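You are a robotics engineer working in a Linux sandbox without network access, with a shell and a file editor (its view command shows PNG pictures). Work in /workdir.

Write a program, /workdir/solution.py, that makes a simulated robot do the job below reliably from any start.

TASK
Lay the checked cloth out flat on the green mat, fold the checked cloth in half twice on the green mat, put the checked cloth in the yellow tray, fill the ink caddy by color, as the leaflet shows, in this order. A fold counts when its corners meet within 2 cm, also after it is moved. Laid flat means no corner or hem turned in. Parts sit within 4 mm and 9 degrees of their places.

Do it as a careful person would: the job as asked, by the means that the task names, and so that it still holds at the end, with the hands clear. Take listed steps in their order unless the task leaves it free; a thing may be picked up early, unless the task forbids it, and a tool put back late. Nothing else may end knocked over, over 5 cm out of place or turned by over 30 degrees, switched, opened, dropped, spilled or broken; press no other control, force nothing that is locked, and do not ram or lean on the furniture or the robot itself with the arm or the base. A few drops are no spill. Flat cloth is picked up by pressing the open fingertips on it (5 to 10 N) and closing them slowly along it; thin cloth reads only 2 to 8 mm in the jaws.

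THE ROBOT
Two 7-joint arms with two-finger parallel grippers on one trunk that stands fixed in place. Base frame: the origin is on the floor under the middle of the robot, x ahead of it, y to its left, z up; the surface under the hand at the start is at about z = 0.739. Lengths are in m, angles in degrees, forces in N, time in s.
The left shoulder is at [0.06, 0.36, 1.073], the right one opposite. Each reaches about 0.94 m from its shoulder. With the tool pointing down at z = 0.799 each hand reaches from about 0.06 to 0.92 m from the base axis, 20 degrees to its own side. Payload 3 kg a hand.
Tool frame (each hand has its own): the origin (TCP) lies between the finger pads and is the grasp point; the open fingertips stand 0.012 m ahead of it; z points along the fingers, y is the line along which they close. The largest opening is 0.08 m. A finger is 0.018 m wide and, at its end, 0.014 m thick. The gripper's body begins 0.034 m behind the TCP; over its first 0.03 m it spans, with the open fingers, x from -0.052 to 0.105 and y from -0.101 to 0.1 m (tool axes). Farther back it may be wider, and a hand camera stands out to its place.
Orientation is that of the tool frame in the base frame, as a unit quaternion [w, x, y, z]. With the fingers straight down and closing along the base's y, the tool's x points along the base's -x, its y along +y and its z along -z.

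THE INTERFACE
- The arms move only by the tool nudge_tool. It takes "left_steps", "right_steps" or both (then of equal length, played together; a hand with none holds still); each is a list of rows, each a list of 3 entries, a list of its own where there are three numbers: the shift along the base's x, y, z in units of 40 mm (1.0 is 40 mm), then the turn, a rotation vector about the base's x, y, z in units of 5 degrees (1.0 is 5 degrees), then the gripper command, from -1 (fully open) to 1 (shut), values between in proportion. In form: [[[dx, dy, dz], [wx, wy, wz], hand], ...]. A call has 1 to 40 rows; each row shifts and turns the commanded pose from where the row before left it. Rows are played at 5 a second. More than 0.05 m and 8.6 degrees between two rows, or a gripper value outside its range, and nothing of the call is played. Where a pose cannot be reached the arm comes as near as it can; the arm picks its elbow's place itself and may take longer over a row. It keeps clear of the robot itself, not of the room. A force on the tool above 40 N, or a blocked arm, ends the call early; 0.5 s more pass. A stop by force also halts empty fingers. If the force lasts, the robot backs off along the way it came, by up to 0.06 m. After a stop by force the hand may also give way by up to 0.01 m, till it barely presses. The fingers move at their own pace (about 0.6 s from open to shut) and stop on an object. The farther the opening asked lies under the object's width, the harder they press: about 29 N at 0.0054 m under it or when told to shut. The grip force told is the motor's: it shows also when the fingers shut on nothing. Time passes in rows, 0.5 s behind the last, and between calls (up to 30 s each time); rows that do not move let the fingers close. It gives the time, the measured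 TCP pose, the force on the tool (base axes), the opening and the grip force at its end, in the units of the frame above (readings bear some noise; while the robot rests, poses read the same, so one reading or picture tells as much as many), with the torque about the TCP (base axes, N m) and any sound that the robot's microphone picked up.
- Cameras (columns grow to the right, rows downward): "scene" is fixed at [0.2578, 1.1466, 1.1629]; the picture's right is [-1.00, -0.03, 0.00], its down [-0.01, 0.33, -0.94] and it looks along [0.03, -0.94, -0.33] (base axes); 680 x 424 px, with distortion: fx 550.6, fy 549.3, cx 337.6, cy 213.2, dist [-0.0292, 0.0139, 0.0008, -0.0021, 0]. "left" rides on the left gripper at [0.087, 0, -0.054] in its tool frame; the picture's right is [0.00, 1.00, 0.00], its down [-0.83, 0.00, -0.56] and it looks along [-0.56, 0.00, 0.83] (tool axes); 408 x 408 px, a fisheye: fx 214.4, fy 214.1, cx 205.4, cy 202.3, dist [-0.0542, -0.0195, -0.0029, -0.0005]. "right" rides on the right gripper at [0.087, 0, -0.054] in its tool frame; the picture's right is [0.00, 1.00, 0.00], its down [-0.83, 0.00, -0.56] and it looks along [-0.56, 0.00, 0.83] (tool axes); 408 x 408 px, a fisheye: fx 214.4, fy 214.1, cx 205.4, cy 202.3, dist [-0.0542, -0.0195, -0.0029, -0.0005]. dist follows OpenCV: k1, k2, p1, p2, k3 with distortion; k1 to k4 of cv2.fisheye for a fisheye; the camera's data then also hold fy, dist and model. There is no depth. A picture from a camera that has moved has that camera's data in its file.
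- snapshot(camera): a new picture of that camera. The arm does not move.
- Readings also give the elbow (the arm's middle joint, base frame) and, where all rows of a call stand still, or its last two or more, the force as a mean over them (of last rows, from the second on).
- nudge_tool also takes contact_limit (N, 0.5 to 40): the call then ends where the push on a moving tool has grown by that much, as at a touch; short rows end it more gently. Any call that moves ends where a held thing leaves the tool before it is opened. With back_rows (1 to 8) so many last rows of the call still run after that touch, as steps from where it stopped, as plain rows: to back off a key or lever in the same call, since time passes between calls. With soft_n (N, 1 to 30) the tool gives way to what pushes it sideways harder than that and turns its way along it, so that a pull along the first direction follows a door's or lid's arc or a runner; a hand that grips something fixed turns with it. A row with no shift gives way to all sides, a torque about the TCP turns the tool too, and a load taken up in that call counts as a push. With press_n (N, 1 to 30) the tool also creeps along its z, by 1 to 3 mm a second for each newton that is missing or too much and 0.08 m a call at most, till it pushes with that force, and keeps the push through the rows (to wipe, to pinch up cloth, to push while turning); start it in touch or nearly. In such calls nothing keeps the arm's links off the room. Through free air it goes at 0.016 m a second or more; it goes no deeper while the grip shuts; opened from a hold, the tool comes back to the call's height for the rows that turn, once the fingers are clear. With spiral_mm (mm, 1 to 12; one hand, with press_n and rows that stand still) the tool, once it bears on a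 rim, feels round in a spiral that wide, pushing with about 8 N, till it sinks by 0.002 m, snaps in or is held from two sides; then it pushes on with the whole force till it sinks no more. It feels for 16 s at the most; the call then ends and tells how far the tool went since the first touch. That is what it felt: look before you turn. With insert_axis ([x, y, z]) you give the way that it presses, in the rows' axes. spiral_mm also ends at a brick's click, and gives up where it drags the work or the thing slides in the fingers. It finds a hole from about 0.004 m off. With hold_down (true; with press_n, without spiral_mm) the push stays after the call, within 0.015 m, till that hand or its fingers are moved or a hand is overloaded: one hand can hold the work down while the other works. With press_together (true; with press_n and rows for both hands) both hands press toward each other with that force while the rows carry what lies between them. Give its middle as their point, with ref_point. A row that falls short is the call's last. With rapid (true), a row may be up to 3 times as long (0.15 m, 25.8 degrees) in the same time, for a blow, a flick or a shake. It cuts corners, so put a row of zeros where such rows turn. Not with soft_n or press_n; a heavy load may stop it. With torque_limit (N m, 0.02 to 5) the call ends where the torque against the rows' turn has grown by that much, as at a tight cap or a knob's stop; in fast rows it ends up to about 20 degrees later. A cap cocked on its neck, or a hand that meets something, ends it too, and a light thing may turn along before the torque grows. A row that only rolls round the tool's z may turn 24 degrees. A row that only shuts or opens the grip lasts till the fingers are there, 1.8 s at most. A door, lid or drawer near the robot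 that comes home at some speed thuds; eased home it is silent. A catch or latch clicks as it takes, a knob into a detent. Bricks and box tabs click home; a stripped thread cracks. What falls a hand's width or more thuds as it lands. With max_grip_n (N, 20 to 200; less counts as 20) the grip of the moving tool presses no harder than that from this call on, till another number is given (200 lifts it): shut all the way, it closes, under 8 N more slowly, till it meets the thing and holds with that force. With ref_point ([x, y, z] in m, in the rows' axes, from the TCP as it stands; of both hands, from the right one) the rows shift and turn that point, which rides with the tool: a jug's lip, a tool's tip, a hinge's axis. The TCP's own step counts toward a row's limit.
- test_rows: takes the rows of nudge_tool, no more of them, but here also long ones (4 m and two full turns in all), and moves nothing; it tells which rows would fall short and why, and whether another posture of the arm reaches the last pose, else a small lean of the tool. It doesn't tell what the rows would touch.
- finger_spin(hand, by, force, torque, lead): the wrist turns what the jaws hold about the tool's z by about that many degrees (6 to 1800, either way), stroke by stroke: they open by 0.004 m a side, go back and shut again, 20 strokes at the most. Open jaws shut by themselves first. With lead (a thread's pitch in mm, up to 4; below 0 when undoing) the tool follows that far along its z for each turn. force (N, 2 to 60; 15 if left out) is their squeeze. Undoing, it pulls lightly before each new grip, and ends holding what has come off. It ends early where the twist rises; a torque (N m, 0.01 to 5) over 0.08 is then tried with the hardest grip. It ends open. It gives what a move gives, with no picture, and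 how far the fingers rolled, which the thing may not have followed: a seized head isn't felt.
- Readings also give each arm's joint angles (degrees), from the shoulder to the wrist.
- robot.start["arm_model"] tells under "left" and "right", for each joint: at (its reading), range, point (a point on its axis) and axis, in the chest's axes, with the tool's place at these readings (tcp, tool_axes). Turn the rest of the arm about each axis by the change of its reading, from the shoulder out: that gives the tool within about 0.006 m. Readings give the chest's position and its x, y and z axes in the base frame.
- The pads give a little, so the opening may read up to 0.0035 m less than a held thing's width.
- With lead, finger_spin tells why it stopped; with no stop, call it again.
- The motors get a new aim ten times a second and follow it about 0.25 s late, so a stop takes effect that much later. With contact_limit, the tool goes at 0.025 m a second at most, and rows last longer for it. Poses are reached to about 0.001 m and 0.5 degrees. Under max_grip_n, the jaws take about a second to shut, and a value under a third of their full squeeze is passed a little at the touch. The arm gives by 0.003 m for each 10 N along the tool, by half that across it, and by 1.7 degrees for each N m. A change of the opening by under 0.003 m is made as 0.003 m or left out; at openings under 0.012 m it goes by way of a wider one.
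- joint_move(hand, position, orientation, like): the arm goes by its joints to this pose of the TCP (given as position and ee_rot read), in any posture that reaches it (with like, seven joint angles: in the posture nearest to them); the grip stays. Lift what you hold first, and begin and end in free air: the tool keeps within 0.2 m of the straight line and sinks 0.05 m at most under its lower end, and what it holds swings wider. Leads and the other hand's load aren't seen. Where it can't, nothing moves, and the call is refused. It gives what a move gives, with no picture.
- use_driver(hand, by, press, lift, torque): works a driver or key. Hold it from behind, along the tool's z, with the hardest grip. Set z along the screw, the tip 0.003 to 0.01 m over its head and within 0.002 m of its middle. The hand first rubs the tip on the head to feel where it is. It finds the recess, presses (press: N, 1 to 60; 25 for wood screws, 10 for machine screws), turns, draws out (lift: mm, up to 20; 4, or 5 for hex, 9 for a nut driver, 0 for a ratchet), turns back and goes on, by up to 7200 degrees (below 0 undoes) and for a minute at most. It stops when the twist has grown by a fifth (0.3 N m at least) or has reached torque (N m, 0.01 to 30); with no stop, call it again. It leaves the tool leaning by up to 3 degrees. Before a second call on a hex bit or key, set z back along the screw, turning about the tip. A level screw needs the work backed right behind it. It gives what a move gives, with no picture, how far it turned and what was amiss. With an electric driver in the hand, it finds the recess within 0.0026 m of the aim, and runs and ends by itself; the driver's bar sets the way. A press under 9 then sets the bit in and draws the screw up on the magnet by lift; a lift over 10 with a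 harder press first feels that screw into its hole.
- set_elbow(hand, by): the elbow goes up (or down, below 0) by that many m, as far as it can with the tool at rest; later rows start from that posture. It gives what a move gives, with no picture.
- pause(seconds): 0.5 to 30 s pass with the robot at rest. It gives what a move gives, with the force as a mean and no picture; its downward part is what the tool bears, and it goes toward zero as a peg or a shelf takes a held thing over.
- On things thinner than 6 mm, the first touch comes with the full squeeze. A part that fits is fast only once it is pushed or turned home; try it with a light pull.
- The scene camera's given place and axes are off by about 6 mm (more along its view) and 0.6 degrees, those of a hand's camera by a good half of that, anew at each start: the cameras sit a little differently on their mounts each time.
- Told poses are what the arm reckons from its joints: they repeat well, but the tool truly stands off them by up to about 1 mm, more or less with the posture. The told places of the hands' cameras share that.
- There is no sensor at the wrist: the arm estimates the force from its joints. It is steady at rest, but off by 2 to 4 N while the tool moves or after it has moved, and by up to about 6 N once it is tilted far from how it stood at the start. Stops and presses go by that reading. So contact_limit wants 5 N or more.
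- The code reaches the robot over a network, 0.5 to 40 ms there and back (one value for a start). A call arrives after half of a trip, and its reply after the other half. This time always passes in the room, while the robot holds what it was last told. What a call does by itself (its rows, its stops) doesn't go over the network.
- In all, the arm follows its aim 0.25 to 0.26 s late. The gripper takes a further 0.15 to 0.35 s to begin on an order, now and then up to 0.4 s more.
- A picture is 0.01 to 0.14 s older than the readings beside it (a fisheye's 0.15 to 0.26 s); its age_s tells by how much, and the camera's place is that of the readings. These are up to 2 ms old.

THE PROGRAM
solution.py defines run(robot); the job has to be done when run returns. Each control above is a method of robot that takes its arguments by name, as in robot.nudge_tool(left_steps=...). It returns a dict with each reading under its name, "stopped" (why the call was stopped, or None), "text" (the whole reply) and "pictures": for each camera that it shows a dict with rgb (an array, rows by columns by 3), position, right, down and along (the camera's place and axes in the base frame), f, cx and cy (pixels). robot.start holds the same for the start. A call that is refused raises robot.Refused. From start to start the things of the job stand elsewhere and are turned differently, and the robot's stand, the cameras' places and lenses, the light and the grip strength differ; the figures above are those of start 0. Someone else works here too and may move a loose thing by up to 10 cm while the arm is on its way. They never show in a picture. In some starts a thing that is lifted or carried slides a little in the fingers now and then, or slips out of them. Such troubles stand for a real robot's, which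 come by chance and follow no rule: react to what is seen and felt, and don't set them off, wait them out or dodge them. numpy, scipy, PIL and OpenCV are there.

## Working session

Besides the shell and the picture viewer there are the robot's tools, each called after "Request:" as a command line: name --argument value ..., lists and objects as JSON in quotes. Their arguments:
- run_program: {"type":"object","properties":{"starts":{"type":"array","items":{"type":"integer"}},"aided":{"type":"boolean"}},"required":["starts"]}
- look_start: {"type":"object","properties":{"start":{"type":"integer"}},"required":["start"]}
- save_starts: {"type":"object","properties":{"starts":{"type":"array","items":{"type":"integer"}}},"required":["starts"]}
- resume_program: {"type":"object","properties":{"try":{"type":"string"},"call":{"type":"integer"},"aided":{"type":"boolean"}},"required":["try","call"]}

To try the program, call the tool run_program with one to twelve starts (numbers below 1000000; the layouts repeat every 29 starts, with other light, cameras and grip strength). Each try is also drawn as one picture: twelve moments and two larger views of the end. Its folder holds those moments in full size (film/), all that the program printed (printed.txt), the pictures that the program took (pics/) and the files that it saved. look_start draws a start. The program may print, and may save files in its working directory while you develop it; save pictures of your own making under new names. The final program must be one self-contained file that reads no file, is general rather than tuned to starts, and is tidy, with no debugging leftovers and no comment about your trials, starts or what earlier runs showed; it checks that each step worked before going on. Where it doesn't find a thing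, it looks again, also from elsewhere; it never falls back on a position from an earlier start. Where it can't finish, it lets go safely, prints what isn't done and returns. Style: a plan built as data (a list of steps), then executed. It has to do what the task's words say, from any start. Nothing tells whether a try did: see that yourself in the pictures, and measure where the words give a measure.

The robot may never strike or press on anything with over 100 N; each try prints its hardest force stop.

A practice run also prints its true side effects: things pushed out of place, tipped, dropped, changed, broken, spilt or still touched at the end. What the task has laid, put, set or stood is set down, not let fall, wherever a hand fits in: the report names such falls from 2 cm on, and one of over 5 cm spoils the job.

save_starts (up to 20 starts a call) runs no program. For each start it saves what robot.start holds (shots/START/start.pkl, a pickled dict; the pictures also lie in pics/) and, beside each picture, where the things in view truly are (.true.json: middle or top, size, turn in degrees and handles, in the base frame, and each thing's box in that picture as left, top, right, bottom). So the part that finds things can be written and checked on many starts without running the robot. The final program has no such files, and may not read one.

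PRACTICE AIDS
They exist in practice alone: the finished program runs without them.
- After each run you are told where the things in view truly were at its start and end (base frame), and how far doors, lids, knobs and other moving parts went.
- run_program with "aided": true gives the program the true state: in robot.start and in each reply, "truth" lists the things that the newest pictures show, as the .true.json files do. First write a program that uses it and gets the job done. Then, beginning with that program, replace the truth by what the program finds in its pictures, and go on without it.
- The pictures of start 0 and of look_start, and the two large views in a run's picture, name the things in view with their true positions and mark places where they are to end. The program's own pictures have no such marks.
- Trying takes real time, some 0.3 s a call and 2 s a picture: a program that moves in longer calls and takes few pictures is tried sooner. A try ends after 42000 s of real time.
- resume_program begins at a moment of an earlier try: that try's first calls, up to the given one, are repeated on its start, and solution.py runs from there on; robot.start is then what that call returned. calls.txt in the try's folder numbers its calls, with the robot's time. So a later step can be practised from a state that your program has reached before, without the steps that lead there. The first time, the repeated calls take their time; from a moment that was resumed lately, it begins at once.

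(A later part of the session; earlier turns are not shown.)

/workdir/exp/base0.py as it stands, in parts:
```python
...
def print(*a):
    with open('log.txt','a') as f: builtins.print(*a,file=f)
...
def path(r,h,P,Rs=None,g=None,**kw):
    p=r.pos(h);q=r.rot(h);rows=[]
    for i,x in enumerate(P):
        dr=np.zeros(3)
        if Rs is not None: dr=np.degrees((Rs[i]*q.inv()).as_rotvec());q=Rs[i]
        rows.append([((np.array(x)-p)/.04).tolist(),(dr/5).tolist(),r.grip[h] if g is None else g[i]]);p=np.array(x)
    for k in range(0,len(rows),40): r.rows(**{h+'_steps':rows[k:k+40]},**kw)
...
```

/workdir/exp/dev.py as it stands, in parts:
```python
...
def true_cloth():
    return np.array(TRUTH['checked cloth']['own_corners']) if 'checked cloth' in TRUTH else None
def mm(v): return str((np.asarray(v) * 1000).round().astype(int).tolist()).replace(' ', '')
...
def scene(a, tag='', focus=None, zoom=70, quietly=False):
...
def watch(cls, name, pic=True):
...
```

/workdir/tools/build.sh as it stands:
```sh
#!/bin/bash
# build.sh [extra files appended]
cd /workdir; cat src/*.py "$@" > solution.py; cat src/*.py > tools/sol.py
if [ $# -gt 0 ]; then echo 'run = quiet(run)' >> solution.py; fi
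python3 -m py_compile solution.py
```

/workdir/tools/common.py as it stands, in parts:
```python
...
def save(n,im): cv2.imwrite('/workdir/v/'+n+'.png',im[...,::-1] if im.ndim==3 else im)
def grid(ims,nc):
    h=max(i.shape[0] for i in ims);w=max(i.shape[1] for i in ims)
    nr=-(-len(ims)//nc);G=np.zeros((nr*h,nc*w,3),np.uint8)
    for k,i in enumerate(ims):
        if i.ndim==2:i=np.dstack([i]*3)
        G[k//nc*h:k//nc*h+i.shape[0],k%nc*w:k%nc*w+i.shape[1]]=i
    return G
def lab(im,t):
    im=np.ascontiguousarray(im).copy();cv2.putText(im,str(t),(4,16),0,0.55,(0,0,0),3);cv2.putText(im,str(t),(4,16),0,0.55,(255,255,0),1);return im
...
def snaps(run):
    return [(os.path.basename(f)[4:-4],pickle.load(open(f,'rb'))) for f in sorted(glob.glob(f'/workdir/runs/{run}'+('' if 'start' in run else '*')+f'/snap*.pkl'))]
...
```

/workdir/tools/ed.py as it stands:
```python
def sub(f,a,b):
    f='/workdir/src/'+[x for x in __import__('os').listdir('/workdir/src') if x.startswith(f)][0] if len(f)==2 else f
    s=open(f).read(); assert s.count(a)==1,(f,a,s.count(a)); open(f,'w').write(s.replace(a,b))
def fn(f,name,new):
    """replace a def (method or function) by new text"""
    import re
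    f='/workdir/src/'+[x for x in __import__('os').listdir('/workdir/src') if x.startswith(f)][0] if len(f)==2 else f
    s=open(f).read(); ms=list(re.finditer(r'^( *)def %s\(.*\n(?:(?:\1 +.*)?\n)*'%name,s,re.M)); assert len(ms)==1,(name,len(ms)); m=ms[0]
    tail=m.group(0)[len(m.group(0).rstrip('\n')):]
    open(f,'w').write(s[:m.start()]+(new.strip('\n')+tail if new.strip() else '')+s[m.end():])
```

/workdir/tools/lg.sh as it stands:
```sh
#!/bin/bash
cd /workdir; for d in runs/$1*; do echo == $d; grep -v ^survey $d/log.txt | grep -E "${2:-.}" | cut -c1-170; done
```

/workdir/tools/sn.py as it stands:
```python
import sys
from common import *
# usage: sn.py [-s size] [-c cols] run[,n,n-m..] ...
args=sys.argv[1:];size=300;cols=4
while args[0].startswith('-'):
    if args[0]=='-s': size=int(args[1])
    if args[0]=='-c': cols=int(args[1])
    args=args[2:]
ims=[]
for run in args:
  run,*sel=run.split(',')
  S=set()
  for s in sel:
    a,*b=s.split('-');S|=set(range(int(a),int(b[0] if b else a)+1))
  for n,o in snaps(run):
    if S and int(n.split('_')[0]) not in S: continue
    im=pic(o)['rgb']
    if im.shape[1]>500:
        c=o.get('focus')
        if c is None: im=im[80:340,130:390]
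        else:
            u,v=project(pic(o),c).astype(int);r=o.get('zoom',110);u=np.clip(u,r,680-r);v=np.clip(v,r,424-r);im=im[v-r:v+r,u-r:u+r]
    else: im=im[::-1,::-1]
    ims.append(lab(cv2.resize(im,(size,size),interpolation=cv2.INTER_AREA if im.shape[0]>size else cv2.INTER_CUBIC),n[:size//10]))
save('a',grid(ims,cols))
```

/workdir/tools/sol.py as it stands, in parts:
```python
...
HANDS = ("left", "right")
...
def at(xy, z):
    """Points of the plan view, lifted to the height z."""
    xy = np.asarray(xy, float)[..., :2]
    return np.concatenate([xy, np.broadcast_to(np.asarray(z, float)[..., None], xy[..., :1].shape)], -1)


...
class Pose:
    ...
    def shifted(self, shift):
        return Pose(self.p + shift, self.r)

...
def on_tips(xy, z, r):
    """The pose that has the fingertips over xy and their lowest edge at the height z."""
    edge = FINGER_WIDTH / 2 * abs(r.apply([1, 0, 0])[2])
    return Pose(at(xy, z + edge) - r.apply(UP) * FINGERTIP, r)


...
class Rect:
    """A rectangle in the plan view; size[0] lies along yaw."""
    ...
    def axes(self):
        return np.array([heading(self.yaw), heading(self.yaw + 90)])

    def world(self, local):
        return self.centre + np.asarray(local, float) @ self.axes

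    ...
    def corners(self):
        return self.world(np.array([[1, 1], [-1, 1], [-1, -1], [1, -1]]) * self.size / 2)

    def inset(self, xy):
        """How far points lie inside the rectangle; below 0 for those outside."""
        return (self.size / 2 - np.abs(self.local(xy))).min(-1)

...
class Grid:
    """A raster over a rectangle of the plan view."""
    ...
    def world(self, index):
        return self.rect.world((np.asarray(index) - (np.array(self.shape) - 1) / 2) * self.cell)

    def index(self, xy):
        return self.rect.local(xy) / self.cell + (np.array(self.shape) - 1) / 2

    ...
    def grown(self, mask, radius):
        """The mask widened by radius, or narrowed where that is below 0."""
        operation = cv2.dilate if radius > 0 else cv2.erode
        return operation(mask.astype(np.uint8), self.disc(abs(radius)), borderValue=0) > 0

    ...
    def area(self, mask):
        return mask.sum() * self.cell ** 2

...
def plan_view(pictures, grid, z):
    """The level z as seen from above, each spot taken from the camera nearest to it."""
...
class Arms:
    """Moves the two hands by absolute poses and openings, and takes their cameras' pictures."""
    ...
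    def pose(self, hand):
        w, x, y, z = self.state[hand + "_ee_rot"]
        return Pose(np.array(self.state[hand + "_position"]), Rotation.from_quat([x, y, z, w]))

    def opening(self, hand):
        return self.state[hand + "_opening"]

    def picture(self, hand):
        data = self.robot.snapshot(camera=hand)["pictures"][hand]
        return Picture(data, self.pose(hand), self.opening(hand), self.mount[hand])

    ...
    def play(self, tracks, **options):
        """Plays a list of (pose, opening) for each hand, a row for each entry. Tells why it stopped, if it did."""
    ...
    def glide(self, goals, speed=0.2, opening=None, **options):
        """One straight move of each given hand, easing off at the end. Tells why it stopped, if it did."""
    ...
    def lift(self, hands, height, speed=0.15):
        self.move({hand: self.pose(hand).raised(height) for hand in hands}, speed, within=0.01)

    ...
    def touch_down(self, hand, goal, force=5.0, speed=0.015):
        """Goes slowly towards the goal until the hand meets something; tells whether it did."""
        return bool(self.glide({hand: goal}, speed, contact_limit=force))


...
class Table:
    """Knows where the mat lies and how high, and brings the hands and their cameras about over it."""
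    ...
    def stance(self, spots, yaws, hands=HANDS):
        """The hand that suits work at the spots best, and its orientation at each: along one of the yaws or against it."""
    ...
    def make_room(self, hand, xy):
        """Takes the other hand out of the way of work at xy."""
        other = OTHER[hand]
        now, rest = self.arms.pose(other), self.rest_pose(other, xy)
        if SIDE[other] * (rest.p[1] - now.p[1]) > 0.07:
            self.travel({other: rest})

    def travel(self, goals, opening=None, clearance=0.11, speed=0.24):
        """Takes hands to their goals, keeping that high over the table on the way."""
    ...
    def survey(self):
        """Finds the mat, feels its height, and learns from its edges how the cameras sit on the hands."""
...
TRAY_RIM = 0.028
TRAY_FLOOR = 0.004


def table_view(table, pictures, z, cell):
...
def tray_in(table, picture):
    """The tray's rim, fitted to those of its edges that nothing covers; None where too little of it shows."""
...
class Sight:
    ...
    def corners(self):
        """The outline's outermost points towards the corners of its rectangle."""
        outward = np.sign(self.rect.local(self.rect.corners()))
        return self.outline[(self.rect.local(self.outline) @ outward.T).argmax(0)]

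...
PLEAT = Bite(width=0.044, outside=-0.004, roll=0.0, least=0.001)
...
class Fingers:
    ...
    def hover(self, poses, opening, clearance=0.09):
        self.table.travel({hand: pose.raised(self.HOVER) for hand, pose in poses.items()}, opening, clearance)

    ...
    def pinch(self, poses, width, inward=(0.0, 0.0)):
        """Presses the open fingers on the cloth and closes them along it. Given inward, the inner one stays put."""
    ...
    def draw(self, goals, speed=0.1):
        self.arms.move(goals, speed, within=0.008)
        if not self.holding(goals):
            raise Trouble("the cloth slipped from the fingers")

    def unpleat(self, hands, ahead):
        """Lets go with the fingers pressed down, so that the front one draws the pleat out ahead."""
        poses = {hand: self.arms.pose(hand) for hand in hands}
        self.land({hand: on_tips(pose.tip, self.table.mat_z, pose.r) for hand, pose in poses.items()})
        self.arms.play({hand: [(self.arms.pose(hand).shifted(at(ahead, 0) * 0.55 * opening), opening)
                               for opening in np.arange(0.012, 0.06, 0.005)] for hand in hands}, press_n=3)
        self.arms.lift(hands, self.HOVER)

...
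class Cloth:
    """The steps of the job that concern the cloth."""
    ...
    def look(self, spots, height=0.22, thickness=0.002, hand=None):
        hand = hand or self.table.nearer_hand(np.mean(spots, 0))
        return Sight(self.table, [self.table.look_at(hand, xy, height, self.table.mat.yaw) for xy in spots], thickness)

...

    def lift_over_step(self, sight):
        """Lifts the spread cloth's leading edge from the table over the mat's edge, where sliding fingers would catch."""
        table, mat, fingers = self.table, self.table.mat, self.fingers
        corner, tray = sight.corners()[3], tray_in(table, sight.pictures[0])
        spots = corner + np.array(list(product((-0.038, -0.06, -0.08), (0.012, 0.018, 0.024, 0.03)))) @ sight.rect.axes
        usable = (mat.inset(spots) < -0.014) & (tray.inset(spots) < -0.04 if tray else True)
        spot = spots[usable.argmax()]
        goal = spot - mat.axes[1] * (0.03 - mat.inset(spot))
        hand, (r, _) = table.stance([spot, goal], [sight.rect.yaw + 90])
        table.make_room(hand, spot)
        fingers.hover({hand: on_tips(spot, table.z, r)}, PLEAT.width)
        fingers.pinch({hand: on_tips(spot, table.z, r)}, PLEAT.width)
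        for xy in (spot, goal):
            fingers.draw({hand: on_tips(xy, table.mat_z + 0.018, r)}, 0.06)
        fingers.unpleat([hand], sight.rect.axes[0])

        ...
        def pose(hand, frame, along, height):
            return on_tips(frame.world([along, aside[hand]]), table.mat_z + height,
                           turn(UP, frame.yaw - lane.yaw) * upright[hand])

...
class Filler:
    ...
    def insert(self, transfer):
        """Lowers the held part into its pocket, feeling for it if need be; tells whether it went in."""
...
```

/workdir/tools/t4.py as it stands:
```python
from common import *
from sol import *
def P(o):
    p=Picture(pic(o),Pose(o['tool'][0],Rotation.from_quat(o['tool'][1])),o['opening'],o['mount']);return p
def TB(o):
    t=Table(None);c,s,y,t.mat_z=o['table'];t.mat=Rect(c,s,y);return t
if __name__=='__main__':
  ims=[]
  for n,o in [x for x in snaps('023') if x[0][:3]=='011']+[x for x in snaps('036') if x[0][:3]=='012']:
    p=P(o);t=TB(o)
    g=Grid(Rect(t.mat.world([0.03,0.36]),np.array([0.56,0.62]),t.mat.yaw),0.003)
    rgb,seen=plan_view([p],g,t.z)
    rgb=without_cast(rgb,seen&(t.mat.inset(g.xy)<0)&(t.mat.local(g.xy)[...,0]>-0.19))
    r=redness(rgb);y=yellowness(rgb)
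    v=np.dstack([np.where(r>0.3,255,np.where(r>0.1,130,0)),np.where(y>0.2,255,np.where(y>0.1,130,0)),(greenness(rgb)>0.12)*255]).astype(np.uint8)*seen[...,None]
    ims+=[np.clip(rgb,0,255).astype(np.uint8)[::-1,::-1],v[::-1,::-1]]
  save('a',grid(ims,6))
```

Request:
run_program --starts '[6,22,27,3]' --aided true

```text
start 6: the program ran to its end; ended at 121 s after 78 calls; force stops 0; side effects: baby pile was pushed out of place; picture: runs/069_start6/film.png
truly, at the start (base frame, m): checked cloth middle [0.413, 0.317, 0.746], its own corners [[0.307, 0.489, 0.702], [0.297, 0.188, 0.68], [0.542, 0.165, 0.745], [0.566, 0.449, 0.773]], 85% lying open; green mat top [0.51, -0.067, 0.746], turned -91.0 degrees; yellow tray top [0.617, 0.305, 0.748], turned -87.0 degrees; pink ink cube middle [0.368, -0.371, 0.755], turned -98.0 degrees; pink dauber middle [0.377, -0.446, 0.77], turned -134.0 degrees; pink ink refill middle [0.33, -0.445, 0.774], turned -1.0 degrees; yellow ink cube middle [0.348, -0.503, 0.755], turned -151.0 degrees; yellow dauber middle [0.419, -0.314, 0.77], turned 52.0 degrees; yellow ink refill middle [0.481, -0.384, 0.774], turned -70.0 degrees; blue ink cube middle [0.358, -0.312, 0.755], turned -106.0 degrees; blue dauber middle [0.422, -0.389, 0.77], turned -96.0 degrees; blue ink refill middle [0.466, -0.46, 0.774], turned -135.0 degrees; oak ink caddy middle [0.6, -0.395, 0.755], turned -91.0 degrees; yellow tray middle [0.617, 0.305, 0.758], turned -87.0 degrees; ink caddy leaflet middle [0.859, -0.218, 0.877], turned -87.0 degrees
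truly, at the end (base frame, m): checked cloth middle [0.496, -0.061, 0.748], its own corners [[0.329, 0.08, 0.747], [0.364, -0.222, 0.748], [0.659, -0.188, 0.747], [0.608, 0.101, 0.754]], 95% lying open; green mat top [0.51, -0.067, 0.746], turned -91.0 degrees; yellow tray top [0.616, 0.299, 0.748], turned -85.0 degrees; pink ink cube middle [0.368, -0.371, 0.755], turned -98.0 degrees; pink dauber middle [0.377, -0.446, 0.77], turned -134.0 degrees; pink ink refill middle [0.33, -0.445, 0.774], turned -1.0 degrees; yellow ink cube middle [0.348, -0.503, 0.755], turned -151.0 degrees; yellow dauber middle [0.419, -0.314, 0.77], turned 52.0 degrees; yellow ink refill middle [0.481, -0.384, 0.774], turned -70.0 degrees; blue ink cube middle [0.358, -0.312, 0.755], turned -106.0 degrees; blue dauber middle [0.422, -0.389, 0.77], turned -96.0 degrees; blue ink refill middle [0.466, -0.46, 0.774], turned -135.0 degrees; folded blue baby t-shirt middle [0.528, 0.142, 0.763]; ink caddy leaflet middle [0.859, -0.218, 0.877], turned -87.0 degrees; folded blue baby t-shirt middle [0.514, 0.513, 0.754]; yellow tray middle [0.616, 0.299, 0.758], turned -85.0 degrees

start 22: the program ran to its end; ended at 147 s after 92 calls; force stops 0; side effects: none; picture: runs/069_start22/film.png
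truly, at the start (base frame, m): checked cloth middle [0.555, 0.382, 0.74], its own corners [[0.46, 0.546, 0.683], [0.44, 0.245, 0.683], [0.686, 0.223, 0.746], [0.701, 0.505, 0.785]], 84% lying open; green mat top [0.638, -0.007, 0.747], turned -94.0 degrees; yellow tray top [0.858, 0.319, 0.749], turned -96.0 degrees; pink ink cube middle [0.549, -0.447, 0.755], turned -91.0 degrees; pink dauber middle [0.523, -0.394, 0.771], turned -88.0 degrees; pink ink refill middle [0.522, -0.336, 0.775], turned 89.0 degrees; yellow ink cube middle [0.47, -0.362, 0.755], turned -87.0 degrees; yellow dauber middle [0.472, -0.306, 0.771], turned 57.0 degrees; yellow ink refill middle [0.589, -0.343, 0.775], turned 35.0 degrees; blue ink cube middle [0.468, -0.233, 0.755], turned 143.0 degrees; blue dauber middle [0.531, -0.281, 0.771], turned 110.0 degrees; blue ink refill middle [0.58, -0.226, 0.775], turned -64.0 degrees; oak ink caddy middle [0.711, -0.338, 0.756], turned -94.0 degrees; yellow tray middle [0.858, 0.319, 0.759], turned -96.0 degrees
truly, at the end (base frame, m): checked cloth middle [0.646, 0.028, 0.747], its own corners [[0.51, 0.202, 0.748], [0.482, -0.096, 0.748], [0.774, -0.139, 0.748], [0.805, 0.154, 0.748]], 99% lying open; green mat top [0.638, -0.007, 0.747], turned -94.0 degrees; yellow tray top [0.858, 0.319, 0.749], turned -96.0 degrees; pink ink cube middle [0.549, -0.447, 0.755], turned -91.0 degrees; pink dauber middle [0.523, -0.394, 0.771], turned -88.0 degrees; pink ink refill middle [0.522, -0.336, 0.775], turned 89.0 degrees; yellow ink cube middle [0.47, -0.362, 0.755], turned -87.0 degrees; yellow dauber middle [0.472, -0.306, 0.771], turned 57.0 degrees; yellow ink refill middle [0.589, -0.343, 0.775], turned 35.0 degrees; blue ink cube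 middle [0.468, -0.233, 0.755], turned 143.0 degrees; blue dauber middle [0.531, -0.281, 0.771], turned 110.0 degrees; blue ink refill middle [0.58, -0.226, 0.775], turned -64.0 degrees; ink caddy leaflet middle [0.977, -0.165, 0.877], turned -103.0 degrees; yellow tray middle [0.858, 0.319, 0.759], turned -96.0 degrees; oak ink caddy middle [0.711, -0.338, 0.756], turned -94.0 degrees

start 27: the program ran to its end; ended at 119 s after 77 calls; force stops 0; side effects: baby pile was pushed out of place; picture: runs/069_start27/film.png
truly, at the start (base frame, m): checked cloth middle [0.368, 0.375, 0.742], its own corners [[0.249, 0.534, 0.694], [0.27, 0.235, 0.673], [0.504, 0.224, 0.759], [0.505, 0.52, 0.773]], 84% lying open; green mat top [0.503, 0.004, 0.744], turned -86.0 degrees; yellow tray top [0.578, 0.362, 0.746], turned -82.0 degrees; pink ink cube middle [0.365, -0.332, 0.753], turned -92.0 degrees; pink dauber middle [0.48, -0.395, 0.768], turned 132.0 degrees; pink ink refill middle [0.43, -0.412, 0.772], turned -156.0 degrees; yellow ink cube middle [0.369, -0.382, 0.753], turned -85.0 degrees; yellow dauber middle [0.466, -0.258, 0.768], turned 137.0 degrees; yellow ink refill middle [0.507, -0.309, 0.772], turned 1.0 degrees; blue ink cube middle [0.377, -0.279, 0.753], turned 12.0 degrees; blue dauber middle [0.444, -0.32, 0.768], turned -63.0 degrees; blue ink refill middle [0.386, -0.23, 0.772], turned 88.0 degrees; yellow tray middle [0.578, 0.362, 0.756], turned -82.0 degrees; oak ink caddy middle [0.622, -0.314, 0.753], turned -86.0 degrees; ink caddy leaflet middle [0.85, -0.132, 0.875], turned -78.0 degrees; folded blue baby t-shirt middle [0.46, 0.597, 0.771]
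truly, at the end (base frame, m): checked cloth middle [0.508, 0.028, 0.745], its own corners [[0.341, 0.171, 0.745], [0.367, -0.13, 0.747], [0.666, -0.106, 0.745], [0.634, 0.19, 0.751]], 100% lying open; green mat top [0.503, 0.004, 0.744], turned -86.0 degrees; yellow tray top [0.578, 0.362, 0.746], turned -82.0 degrees; pink ink cube middle [0.365, -0.332, 0.753], turned -92.0 degrees; pink dauber middle [0.48, -0.395, 0.768], turned 132.0 degrees; pink ink refill middle [0.43, -0.412, 0.772], turned -156.0 degrees; yellow ink cube middle [0.369, -0.382, 0.753], turned -85.0 degrees; yellow dauber middle [0.466, -0.258, 0.768], turned 137.0 degrees; yellow ink refill middle [0.507, -0.309, 0.772], turned 1.0 degrees; blue ink cube middle [0.377, -0.279, 0.753], turned 12.0 degrees; blue dauber middle [0.444, -0.32, 0.768], turned -63.0 degrees; blue ink refill middle [0.386, -0.23, 0.772], turned 88.0 degrees; folded blue baby t-shirt middle [0.569, 0.243, 0.768]; ink caddy leaflet middle [0.85, -0.132, 0.875], turned -78.0 degrees; oak ink caddy middle [0.622, -0.314, 0.753], turned -86.0 degrees; yellow tray middle [0.578, 0.362, 0.756], turned -82.0 degrees

start 3: the program ran to its end; ended at 114 s after 73 calls; force stops 0; side effects: none; picture: runs/069_start3/film.png
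truly, at the start (base frame, m): checked cloth middle [0.618, 0.273, 0.731], its own corners [[0.529, 0.449, 0.682], [0.5, 0.151, 0.663], [0.731, 0.099, 0.741], [0.784, 0.397, 0.738]], 86% lying open; green mat top [0.689, -0.094, 0.739], turned -97.0 degrees; yellow tray top [0.88, 0.222, 0.741], turned -109.0 degrees; pink ink cube middle [0.485, -0.4, 0.747], turned -158.0 degrees; pink dauber middle [0.611, -0.484, 0.763], turned 113.0 degrees; pink ink refill middle [0.617, -0.405, 0.767], turned 163.0 degrees; yellow ink cube middle [0.472, -0.463, 0.747], turned 125.0 degrees; yellow dauber middle [0.621, -0.361, 0.763], turned 176.0 degrees; yellow ink refill middle [0.545, -0.464, 0.767], turned 87.0 degrees; blue ink cube middle [0.533, -0.348, 0.747], turned -96.0 degrees; blue dauber middle [0.569, -0.409, 0.763], turned -173.0 degrees; blue ink refill middle [0.641, -0.309, 0.767], turned 3.0 degrees; yellow tray middle [0.88, 0.222, 0.751], turned -109.0 degrees; oak ink caddy middle [0.749, -0.428, 0.748], turned -97.0 degrees
truly, at the end (base frame, m): checked cloth middle [0.686, -0.073, 0.74], its own corners [[0.536, 0.09, 0.74], [0.525, -0.212, 0.741], [0.826, -0.228, 0.74], [0.839, 0.072, 0.74]], 100% lying open; green mat top [0.689, -0.094, 0.739], turned -97.0 degrees; yellow tray top [0.88, 0.222, 0.741], turned -109.0 degrees; pink ink cube middle [0.485, -0.4, 0.747], turned -158.0 degrees; pink dauber middle [0.611, -0.484, 0.763], turned 113.0 degrees; pink ink refill middle [0.617, -0.405, 0.767], turned 163.0 degrees; yellow ink cube middle [0.472, -0.463, 0.747], turned 125.0 degrees; yellow dauber middle [0.621, -0.361, 0.763], turned 176.0 degrees; yellow ink refill middle [0.545, -0.464, 0.767], turned 87.0 degrees; blue ink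 cube middle [0.533, -0.348, 0.747], turned -96.0 degrees; blue dauber middle [0.569, -0.409, 0.763], turned -173.0 degrees; blue ink refill middle [0.641, -0.309, 0.767], turned 3.0 degrees; ink caddy leaflet middle [0.981, -0.297, 0.87], turned -95.0 degrees; oak ink caddy middle [0.749, -0.428, 0.748], turned -97.0 degrees; yellow tray middle [0.88, 0.222, 0.751], turned -109.0 degrees
```

```bash
cd /workdir && tools/lg.sh 069 | cut -c1-130 | head -60
```

```text
== runs/069_start22
   sight [11] at [-77,380] size [216,295] yaw 0.1 area 0.71 gaps [3,3,4,8]
62 c36 #12 pinch 2.3 sides [261, 301, 234, 284] top 34 0.82
70 c43 #13 unpleat sides [279, 300, 278, 293] top 4 0.92
   sight [14] at [-63,302] size [244,289] yaw -0.1 area 0.77 gaps [13,1,9,1]
92 c56 #15 slide sides [299, 294, 283, 290] top 6 0.99
   sight [16] at [-55,87] size [288,296] yaw -18.2 area 0.90 gaps [1,6,53,1]
115 c70 #17 slide 11.9 sides [291, 300, 298, 298] top 4 1.0
   sight [18, 19] at [-32,55] size [295,295] yaw -11.0 area 0.95 gaps [5,2,21,1]
137 c85 #20 slide 11.9 11.9 sides [298, 299, 295, 294] top 5 0.99
   sight [21, 22] at [6,37] size [299,295] yaw -3.8 area 0.98 gaps [5,6,4,4]
== runs/069_start27
   sight [11] at [-77,379] size [217,305] yaw -0.5 area 0.71 gaps [3,1,10,25]
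60 c36 #12 pinch 2.3 sides [275, 302, 236, 299] top 36 0.83
67 c43 #13 unpleat sides [260, 301, 272, 288] top 44 0.84
   sight [14] at [-81,317] size [210,306] yaw 0.4 area 0.71 gaps [1,13,1,8]
89 c56 #15 slide 11.9 sides [287, 301, 301, 296] top 23 1.0
   sight [16, 17] at [-60,25] size [264,304] yaw 10.4 area 0.88 gaps [7,32,2,3]
109 c70 #18 slide 11.9 11.9 sides [293, 302, 299, 297] top 13 1.0
   sight [19, 20] at [6,36] size [299,329] yaw 0.6 area 1.09 gaps [3,22,1,3]
== runs/069_start3
   sight [11] at [-78,348] size [217,299] yaw -2.5 area 0.72 gaps [1,3,10,5]
60 c38 #12 slide 11.7 sides [265, 302, 247, 302] top 5 0.87
   sight [13] at [-77,158] size [217,300] yaw -2.7 area 0.72 gaps [2,4,11,6]
83 c52 #14 slide 11.6 sides [298, 302, 300, 302] top 3 1.0
   sight [15, 16] at [-51,18] size [270,302] yaw 3.4 area 0.90 gaps [7,12,0,2]
103 c66 #17 slide 11.6 sides [303, 302, 301, 300] top 4 1.0
   sight [18, 19] at [-5,21] size [302,302] yaw 3.4 area 1.02 gaps [5,4,1,2]
== runs/069_start6
   sight [11] at [-75,381] size [221,303] yaw -1.2 area 0.74 gaps [1,4,12,12]
59 c36 #12 pinch 2.2 sides [273, 303, 233, 293] top 32 0.83
67 c43 #13 unpleat sides [263, 302, 277, 289] top 37 0.86
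   sight [14] at [-79,307] size [214,301] yaw 0.7 area 0.71 gaps [5,10,3,5]
91 c57 #15 slide 11.9 sides [273, 299, 297, 298] top 16 0.97
   sight [16, 17] at [-59,30] size [258,317] yaw 5.5 area 0.88 gaps [8,31,1,2]
111 c71 #18 slide 11.6 sides [279, 304, 296, 293] top 17 0.95
   sight [19, 20] at [-15,18] size [296,317] yaw 7.9 area 1.03 gaps [2,14,0,1]
```

```bash
cd /workdir/tools && python3 - <<'EOF'
from t4 import *
ims=[]
for r,ks in (('069_start6',(11,14,20)),('069_start27',(11,14,20)),('069_start22',(11,14))):
    S=snaps(r)
    for k in ks:
        o=S[k-1][1];t=TB(o);T={x['name']:x for x in o['truth']};c=np.array(T['checked cloth']['own_corners'][3])
        g=Grid(Rect(c[:2]+[-0.04,0],np.array([0.3,0.3]),t.mat.yaw),0.001)
        rgb,_=plan_view([P(o)],g,c[2]);rgb=np.clip(rgb*min(2.5,230/np.percentile(rgb,99)),0,255).astype(np.uint8).copy()
        q=g.index(c);cv2.circle(rgb,(int(q[1]),int(q[0])),3,(0,255,0),1);ims.append(lab(rgb[::-1,::-1],r[4:]+' %d'%k))
save('a',grid(ims,4))
EOF
```

```text
(no output)
```

View /workdir/v/a.png

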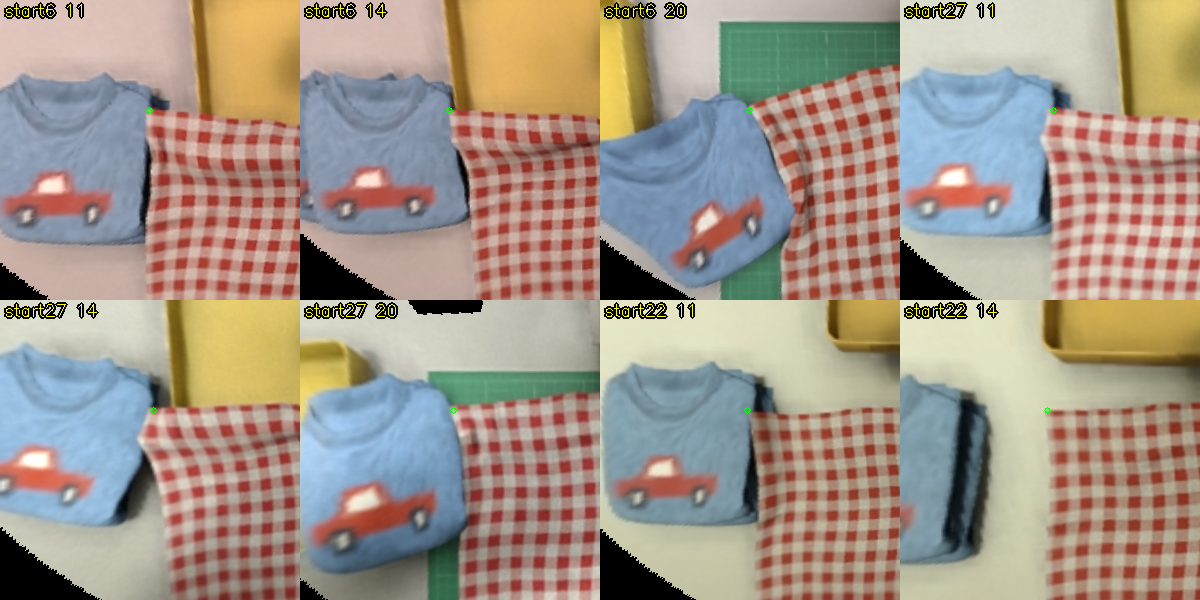

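```bash
cd /workdir && python3 - <<'EOF'
import sys; sys.path.insert(0,'tools')
from ed import *
fn('60','lift_over_step','''
    def hold_laundry(self, sight):
        """Holds down the laundry that the cloth's hind edge lies on, if there is any; tells whether there is."""
        table, grid = self.table, sight.grid
        beside = grid.grown(sight.laundry, -0.008) & grid.grown(sight.mask, 0.05) & ~grid.grown(sight.mask, 0.02)
        if grid.area(sight.laundry & grid.grown(sight.mask, 0.008)) < 0.0002 or not beside.any():
            return False
        spot = grid.xy[beside].mean(0)
        spot += (sight.pictures[0].eye[:2] - spot) * LAUNDRY_HEIGHT / (sight.pictures[0].eye[2] - table.z)
        _, (r,) = table.stance([spot], [table.mat.yaw - 90], ["left"])
        table.travel({"left": on_tips(spot, table.z + LAUNDRY_HEIGHT + 0.03, r)}, 0.04)
        self.arms.touch_down("left", on_tips(spot, table.z + 0.012, r), 8.0)
        return True

    def lift_over_step(self, sight):
        """Lifts the spread cloth's leading edge from the table over the mat's edge, where sliding fingers would catch."""
        table, mat, fingers = self.table, self.table.mat, self.fingers
        corner, tray = sight.corners()[3], tray_in(table, sight.pictures[0])
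        spots = corner + np.array(list(product((-0.038, -0.06, -0.08), (0.012, 0.018, 0.024, 0.03)))) @ sight.rect.axes
        usable = (mat.inset(spots) < -0.014) & (tray.inset(spots) < -0.04 if tray else True)
        spot = spots[usable.argmax()]
        goal = spot - mat.axes[1] * (0.03 - mat.inset(spot))
        held = self.hold_laundry(sight)
        hand, (r, _) = table.stance([spot, goal], [sight.rect.yaw + 90], ["right"] if held else HANDS)
        if not held:
            table.make_room(hand, spot)
        fingers.hover({hand: on_tips(spot, table.z, r)}, PLEAT.width)
        fingers.pinch({hand: on_tips(spot, table.z, r)}, PLEAT.width)
        for xy in (spot, goal):
            fingers.draw({hand: on_tips(xy, table.mat_z + 0.018, r)}, 0.03)
        fingers.unpleat([hand], sight.rect.axes[0])
        if held:
            self.arms.lift(["left"], 0.1)
''')
sub('50','TRAY_FLOOR = 0.004\n','TRAY_FLOOR = 0.004\nLAUNDRY_HEIGHT = 0.038\n')
EOF
cat > exp/e35.py <<'EOF'
watch(Fingers,'draw');watch(Cloth,'hold_laundry')
def run(robot):
    a=Arms(robot);t=Table(a);t.survey();c=Cloth(t)
    c.lift_over_step(c.look([t.mat.world([-0.02, 0.34])], 0.3));c.look([t.mat.world([-0.02, 0.38])], 0.3)
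EOF
tools/build.sh exp/dev.py exp/e35.py
```

```text
(no output)
```

Request:
run_program --starts '[6,27]' --aided true

```text
start 6: the program ran to its end; ended at 92 s after 56 calls; force stops 0; side effects: none; picture: runs/070_start6/film.png
truly, at the start (base frame, m): checked cloth middle [0.413, 0.317, 0.746], its own corners [[0.307, 0.489, 0.702], [0.297, 0.188, 0.68], [0.542, 0.165, 0.745], [0.566, 0.449, 0.773]], 85% lying open; green mat top [0.51, -0.067, 0.746], turned -91.0 degrees; yellow tray top [0.617, 0.305, 0.748], turned -87.0 degrees; pink ink cube middle [0.368, -0.371, 0.755], turned -98.0 degrees; pink dauber middle [0.377, -0.446, 0.77], turned -134.0 degrees; pink ink refill middle [0.33, -0.445, 0.774], turned -1.0 degrees; yellow ink cube middle [0.348, -0.503, 0.755], turned -151.0 degrees; yellow dauber middle [0.419, -0.314, 0.77], turned 52.0 degrees; yellow ink refill middle [0.481, -0.384, 0.774], turned -70.0 degrees; blue ink cube middle [0.358, -0.312, 0.755], turned -106.0 degrees; blue dauber middle [0.422, -0.389, 0.77], turned -96.0 degrees; blue ink refill middle [0.466, -0.46, 0.774], turned -135.0 degrees; oak ink caddy middle [0.6, -0.395, 0.755], turned -91.0 degrees; yellow tray middle [0.617, 0.305, 0.758], turned -87.0 degrees; ink caddy leaflet middle [0.859, -0.218, 0.877], turned -87.0 degrees
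truly, at the end (base frame, m): checked cloth middle [0.417, 0.325, 0.748], its own corners [[0.308, 0.47, 0.701], [0.296, 0.168, 0.719], [0.526, 0.204, 0.757], [0.559, 0.422, 0.763]], 72% lying open; green mat top [0.51, -0.067, 0.746], turned -91.0 degrees; yellow tray top [0.617, 0.302, 0.748], turned -86.0 degrees; pink ink cube middle [0.368, -0.371, 0.755], turned -98.0 degrees; pink dauber middle [0.377, -0.446, 0.77], turned -134.0 degrees; pink ink refill middle [0.33, -0.445, 0.774], turned -1.0 degrees; yellow ink cube middle [0.348, -0.503, 0.755], turned -151.0 degrees; yellow dauber middle [0.419, -0.314, 0.77], turned 52.0 degrees; yellow ink refill middle [0.481, -0.384, 0.774], turned -70.0 degrees; blue ink cube middle [0.358, -0.312, 0.755], turned -106.0 degrees; blue dauber middle [0.422, -0.389, 0.77], turned -96.0 degrees; blue ink refill middle [0.466, -0.46, 0.774], turned -135.0 degrees; yellow tray middle [0.617, 0.302, 0.758], turned -86.0 degrees; folded blue baby t-shirt middle [0.518, 0.499, 0.77]; folded blue baby t-shirt middle [0.513, 0.499, 0.753]; oak ink caddy middle [0.6, -0.395, 0.755], turned -91.0 degrees

start 27: the program ran to its end; ended at 86 s after 54 calls; force stops 0; side effects: none; picture: runs/070_start27/film.png
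truly, at the start (base frame, m): checked cloth middle [0.368, 0.375, 0.742], its own corners [[0.249, 0.534, 0.694], [0.27, 0.235, 0.673], [0.504, 0.224, 0.759], [0.505, 0.52, 0.773]], 84% lying open; green mat top [0.503, 0.004, 0.744], turned -86.0 degrees; yellow tray top [0.578, 0.362, 0.746], turned -82.0 degrees; pink ink cube middle [0.365, -0.332, 0.753], turned -92.0 degrees; pink dauber middle [0.48, -0.395, 0.768], turned 132.0 degrees; pink ink refill middle [0.43, -0.412, 0.772], turned -156.0 degrees; yellow ink cube middle [0.369, -0.382, 0.753], turned -85.0 degrees; yellow dauber middle [0.466, -0.258, 0.768], turned 137.0 degrees; yellow ink refill middle [0.507, -0.309, 0.772], turned 1.0 degrees; blue ink cube middle [0.377, -0.279, 0.753], turned 12.0 degrees; blue dauber middle [0.444, -0.32, 0.768], turned -63.0 degrees; blue ink refill middle [0.386, -0.23, 0.772], turned 88.0 degrees; yellow tray middle [0.578, 0.362, 0.756], turned -82.0 degrees; oak ink caddy middle [0.622, -0.314, 0.753], turned -86.0 degrees; ink caddy leaflet middle [0.85, -0.132, 0.875], turned -78.0 degrees; folded blue baby t-shirt middle [0.46, 0.597, 0.771]
truly, at the end (base frame, m): checked cloth middle [0.353, 0.379, 0.738], its own corners [[0.254, 0.541, 0.684], [0.275, 0.241, 0.653], [0.477, 0.247, 0.744], [0.493, 0.501, 0.765]], 75% lying open; green mat top [0.503, 0.004, 0.744], turned -86.0 degrees; yellow tray top [0.578, 0.362, 0.746], turned -82.0 degrees; pink ink cube middle [0.365, -0.332, 0.753], turned -92.0 degrees; pink dauber middle [0.48, -0.395, 0.768], turned 132.0 degrees; pink ink refill middle [0.43, -0.412, 0.772], turned -156.0 degrees; yellow ink cube middle [0.369, -0.382, 0.753], turned -85.0 degrees; yellow dauber middle [0.466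, -0.258, 0.768], turned 137.0 degrees; yellow ink refill middle [0.507, -0.309, 0.772], turned 1.0 degrees; blue ink cube middle [0.377, -0.279, 0.753], turned 12.0 degrees; blue dauber middle [0.444, -0.32, 0.768], turned -63.0 degrees; blue ink refill middle [0.386, -0.23, 0.772], turned 88.0 degrees; yellow tray middle [0.578, 0.362, 0.756], turned -82.0 degrees; folded blue baby t-shirt middle [0.465, 0.584, 0.768]; folded blue baby t-shirt middle [0.46, 0.58, 0.75]; oak ink caddy middle [0.622, -0.314, 0.753], turned -86.0 degrees
```

```bash
cd /workdir && tools/lg.sh 070 | cut -c1-130 | head -40; grep -h "hold_laundry.touch\|draw.move" runs/070*/moves.txt | sed 's/array//g' | cut -c1-200; cd tools; python3 sn.py -s 300 -c 4 070_start6,12,15-17 070_start27,12,15-17
```

```text
== runs/070_start27
   sight [11] at [-78,379] size [216,303] yaw -0.4 area 0.71 gaps [3,2,10,24]
52 c32 #12 hold_laundry sides [270, 300, 253, 296] top 36 0.85
68 c40 #13 pinch 2.3 sides [271, 301, 238, 297] top 32 0.83
68 c42 #14 draw 2.3 sides [272, 302, 239, 298] top 32 0.85
71 c44 #15 draw 2.3 sides [258, 300, 236, 302] top 34 0.81
77 c49 #16 unpleat sides [256, 301, 221, 250] top 55 0.75
   sight [17] at [-94,378] size [184,289] yaw -1.5 area 0.59 gaps [5,4,5,20]
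== runs/070_start6
   sight [11] at [-74,382] size [223,303] yaw -1.1 area 0.75 gaps [1,0,11,12]
53 c33 #12 hold_laundry sides [268, 301, 254, 283] top 30 0.84
72 c42 #13 pinch 2.3 sides [270, 303, 233, 291] top 31 0.84
73 c44 #14 draw 2.3 sides [272, 302, 230, 293] top 32 0.84
76 c46 #15 draw 2.3 sides [260, 298, 240, 297] top 34 0.83
82 c51 #16 unpleat sides [262, 302, 235, 217] top 44 0.71
   sight [17] at [-80,379] size [211,261] yaw -0.8 area 0.58 gaps [5,1,2,32]
51.7 41 _w.hold_laundry.touch_down.glide {'contact_limit': 8.0} ('left', 19, ([0.465, 0.541, 0.766]), ([0.4652, 0.5419, 0.7734]), '0.5', 0.0399, 0.1, [-1.6, -0.1, 5.1], [-24.5, 21.4, 0.3, 146.1, -0.7,
68.5 103 _w.draw.move.glide {} ('right', 2, ([0.4333, 0.2356, 0.774 ]), ([0.4336, 0.2353, 0.7739]), '0.4', 0.0023, 43.1, [0.9, 0.9, -0.2], [36.3, 55.0, 26.6, 85.7, -30.3, 47.0, -18.7]) []
71.2 115 _w.draw.move.glide {} ('right', 11, ([0.437 , 0.1753, 0.774 ]), ([0.4367, 0.1765, 0.7748]), '0.5', 0.0023, 43.3, [0.9, 6.8, -0.4], [30.2, 47.7, 26.5, 100.0, -31.3, 39.3, -19.2]) []
53.3 41 _w.hold_laundry.touch_down.glide {'contact_limit': 8.0} ('left', 19, ([0.5193, 0.4726, 0.769 ]), ([0.5196, 0.472 , 0.7758]), '0.3', 0.04, 0.2, [0.2, 0.1, 6.6], [-20.8, 23.7, 5.7, 140.8, -7.7, 
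72.8 114 _w.draw.move.glide {} ('right', 2, ([0.4844, 0.1847, 0.777 ]), ([0.4841, 0.1845, 0.7769]), '0.2', 0.0023, 38.3, [-0.7, -1.7, -1.6], [20.5, 57.5, 38.5, 89.1, -43.7, 49.2, -12.5]) []
76.0 130 _w.draw.move.glide {} ('right', 13, ([0.4832, 0.1074, 0.777 ]), ([0.4824, 0.111 , 0.7784]), '0.4', 0.0023, 37.7, [0.9, 9.0, 0.0], [11.8, 49.5, 38.5, 104.5, -44.6, 42.1, -13.1]) []
```

View /workdir/v/a.png

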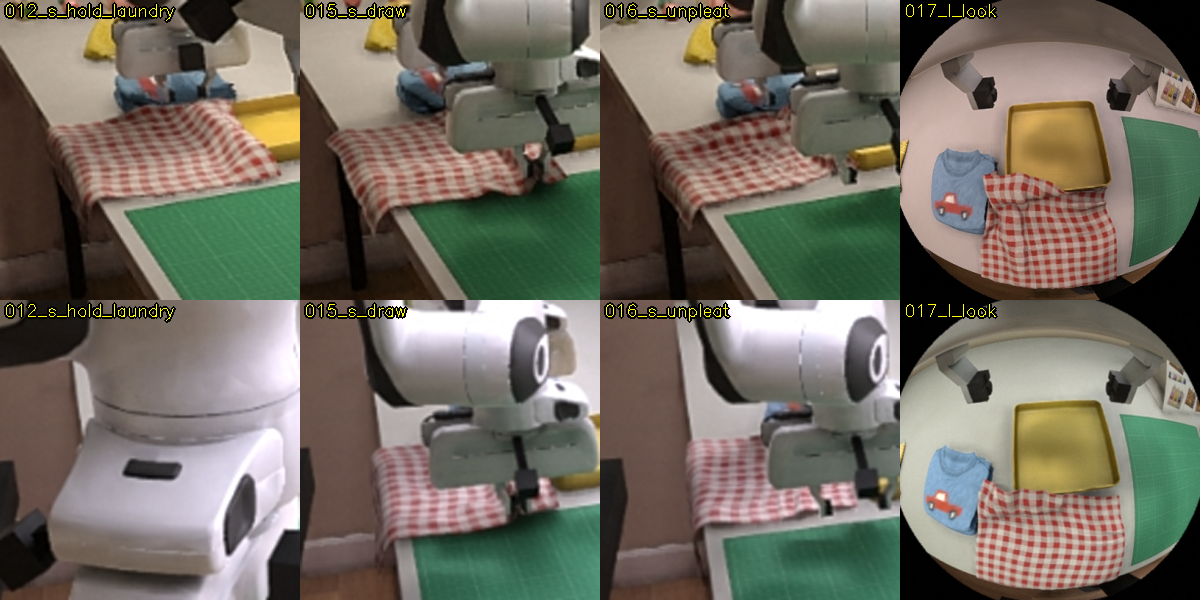

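```bash
cd /workdir && cat > exp/e36.py <<'EOF'
def run(robot):
    a=Arms(robot);t=Table(a);t.survey();c=Cloth(t);m=t.mat
    a.play({'left':[(a.pose('left'),0.04)]*12},press_n=25)
    out=[a.pose('left').p[2]-t.z,a.state['left_contact_force']]
    for k in range(16):
        s=a.glide({'right':a.pose('right').shifted(at(-m.axes[1]*0.01,0))},0.03)
        f=a.state['right_contact_force'];out.append((f[1],a.state['left_contact_force'][2]))
        if s or f[1]>28: break
    print(out,s,a.opening('right'));scene(a,'x',quietly=True);a.picture('left')
EOF
tools/build.sh exp/dev.py exp/e36.py
```

```text
(no output)
```

Request:
resume_program --try "070_start6" --call 44 --aided true

```text
start 6: the program ran to its end; ended at 85 s after 13 calls; force stops 0; side effects: baby pile is still touched; ink cloth is still touched; picture: runs/071_start6/film.png
truly, at the start (base frame, m): checked cloth middle [0.413, 0.317, 0.746], its own corners [[0.307, 0.489, 0.702], [0.297, 0.188, 0.68], [0.542, 0.165, 0.745], [0.566, 0.449, 0.773]], 85% lying open; green mat top [0.51, -0.067, 0.746], turned -91.0 degrees; yellow tray top [0.617, 0.305, 0.748], turned -87.0 degrees; pink ink cube middle [0.368, -0.371, 0.755], turned -98.0 degrees; pink dauber middle [0.377, -0.446, 0.77], turned -134.0 degrees; pink ink refill middle [0.33, -0.445, 0.774], turned -1.0 degrees; yellow ink cube middle [0.348, -0.503, 0.755], turned -151.0 degrees; yellow dauber middle [0.419, -0.314, 0.77], turned 52.0 degrees; yellow ink refill middle [0.481, -0.384, 0.774], turned -70.0 degrees; blue ink cube middle [0.358, -0.312, 0.755], turned -106.0 degrees; blue dauber middle [0.422, -0.389, 0.77], turned -96.0 degrees; blue ink refill middle [0.466, -0.46, 0.774], turned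 -135.0 degrees; oak ink caddy middle [0.6, -0.395, 0.755], turned -91.0 degrees; yellow tray middle [0.617, 0.305, 0.758], turned -87.0 degrees; ink caddy leaflet middle [0.859, -0.218, 0.877], turned -87.0 degrees
truly, at the end (base frame, m): checked cloth middle [0.426, 0.249, 0.755], its own corners [[0.299, 0.42, 0.741], [0.285, 0.124, 0.72], [0.515, 0.099, 0.763], [0.551, 0.4, 0.772]], 82% lying open; green mat top [0.51, -0.067, 0.746], turned -91.0 degrees; yellow tray top [0.618, 0.303, 0.748], turned -87.0 degrees; pink ink cube middle [0.368, -0.371, 0.755], turned -98.0 degrees; pink dauber middle [0.377, -0.446, 0.77], turned -134.0 degrees; pink ink refill middle [0.33, -0.445, 0.774], turned -1.0 degrees; yellow ink cube middle [0.348, -0.503, 0.755], turned -151.0 degrees; yellow dauber middle [0.419, -0.314, 0.77], turned 52.0 degrees; yellow ink refill middle [0.481, -0.384, 0.774], turned -70.0 degrees; blue ink cube middle [0.358, -0.312, 0.755], turned -106.0 degrees; blue dauber middle [0.422, -0.389, 0.77], turned -96.0 degrees; blue ink refill middle [0.466, -0.46, 0.774], turned -135.0 degrees; folded blue baby t-shirt middle [0.52, 0.505, 0.769]; folded blue baby t-shirt middle [0.514, 0.516, 0.752]; yellow tray middle [0.618, 0.303, 0.758], turned -87.0 degrees
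[np.float64(0.025499999999999967), [-0.8, -0.5, 28.0], (1.2, 27.4), (2.7, 27.5), (5.4, 27.9), (9.6, 28.6), (12.7, 29.0), (14.8, 29.1), (18.6, 29.2), (22.5, 30.1), (28.0, 29.0), (33.2, 28.9)] None 0.0023
```

Request:
resume_program --try "070_start27" --call 42 --aided true

```text
start 27: the program ran to its end; ended at 81 s after 14 calls; force stops 0; side effects: baby pile is still touched; ink cloth is still touched; picture: runs/072_start27/film.png
truly, at the start (base frame, m): checked cloth middle [0.368, 0.375, 0.742], its own corners [[0.249, 0.534, 0.694], [0.27, 0.235, 0.673], [0.504, 0.224, 0.759], [0.505, 0.52, 0.773]], 84% lying open; green mat top [0.503, 0.004, 0.744], turned -86.0 degrees; yellow tray top [0.578, 0.362, 0.746], turned -82.0 degrees; pink ink cube middle [0.365, -0.332, 0.753], turned -92.0 degrees; pink dauber middle [0.48, -0.395, 0.768], turned 132.0 degrees; pink ink refill middle [0.43, -0.412, 0.772], turned -156.0 degrees; yellow ink cube middle [0.369, -0.382, 0.753], turned -85.0 degrees; yellow dauber middle [0.466, -0.258, 0.768], turned 137.0 degrees; yellow ink refill middle [0.507, -0.309, 0.772], turned 1.0 degrees; blue ink cube middle [0.377, -0.279, 0.753], turned 12.0 degrees; blue dauber middle [0.444, -0.32, 0.768], turned -63.0 degrees; blue ink refill middle [0.386, -0.23, 0.772], turned 88.0 degrees; yellow tray middle [0.578, 0.362, 0.756], turned -82.0 degrees; oak ink caddy middle [0.622, -0.314, 0.753], turned -86.0 degrees; ink caddy leaflet middle [0.85, -0.132, 0.875], turned -78.0 degrees; folded blue baby t-shirt middle [0.46, 0.597, 0.771]
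truly, at the end (base frame, m): checked cloth middle [0.375, 0.283, 0.751], its own corners [[0.242, 0.435, 0.711], [0.261, 0.135, 0.692], [0.481, 0.154, 0.764], [0.493, 0.462, 0.768]], 81% lying open; green mat top [0.503, 0.004, 0.744], turned -86.0 degrees; yellow tray top [0.578, 0.362, 0.746], turned -82.0 degrees; pink ink cube middle [0.365, -0.332, 0.753], turned -92.0 degrees; pink dauber middle [0.48, -0.395, 0.768], turned 132.0 degrees; pink ink refill middle [0.43, -0.412, 0.772], turned -156.0 degrees; yellow ink cube middle [0.369, -0.382, 0.753], turned -85.0 degrees; yellow dauber middle [0.466, -0.258, 0.768], turned 137.0 degrees; yellow ink refill middle [0.507, -0.309, 0.772], turned 1.0 degrees; blue ink cube middle [0.377, -0.279, 0.753], turned 12.0 degrees; blue dauber middle [0.444, -0.32, 0.768], turned -63.0 degrees; blue ink refill middle [0.386, -0.23, 0.772], turned 88.0 degrees; folded blue baby t-shirt middle [0.463, 0.586, 0.767]; yellow tray middle [0.578, 0.362, 0.756], turned -82.0 degrees
[np.float64(0.02529999999999999), [-2.3, -1.1, 25.6], (2.5, 25.6), (5.4, 25.4), (8.0, 26.3), (11.9, 26.8), (14.7, 27.5), (15.7, 27.2), (17.6, 27.3), (21.2, 28.5), (25.5, 29.2), (28.0, 29.6), (32.2, 30.4)] None 0.0023
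```

```bash
cd /workdir/tools && python3 sn.py -s 400 -c 3 071_start6 072_start27,2; python3 -c "
from common import *
for n,o in snaps('071'):
    print([t for t in o['truth'] if 'shirt' in t['name']])"
```

```text
[{'name': 'folded blue baby t-shirt', 'centre': [0.52, 0.505, 0.769], 'corners': [[0.601, 0.454, 0.77], [0.605, 0.576, 0.766], [0.425, 0.54, 0.779], [0.477, 0.389, 0.758]], 'top_z': 0.787}, {'name': 'folded blue baby t-shirt', 'centre': [0.514, 0.516, 0.752], 'corners': [[0.578, 0.428, 0.756], [0.606, 0.574, 0.746], [0.427, 0.575, 0.748], [0.422, 0.464, 0.756]], 'top_z': 0.765}]
[{'name': 'folded blue baby t-shirt', 'centre': [0.52, 0.505, 0.769], 'corners': [[0.601, 0.454, 0.77], [0.605, 0.576, 0.766], [0.425, 0.54, 0.779], [0.477, 0.389, 0.758]], 'top_z': 0.787}, {'name': 'folded blue baby t-shirt', 'centre': [0.514, 0.516, 0.752], 'corners': [[0.578, 0.428, 0.756], [0.606, 0.574, 0.746], [0.427, 0.574, 0.748], [0.422, 0.464, 0.756]], 'top_z': 0.765}]
```

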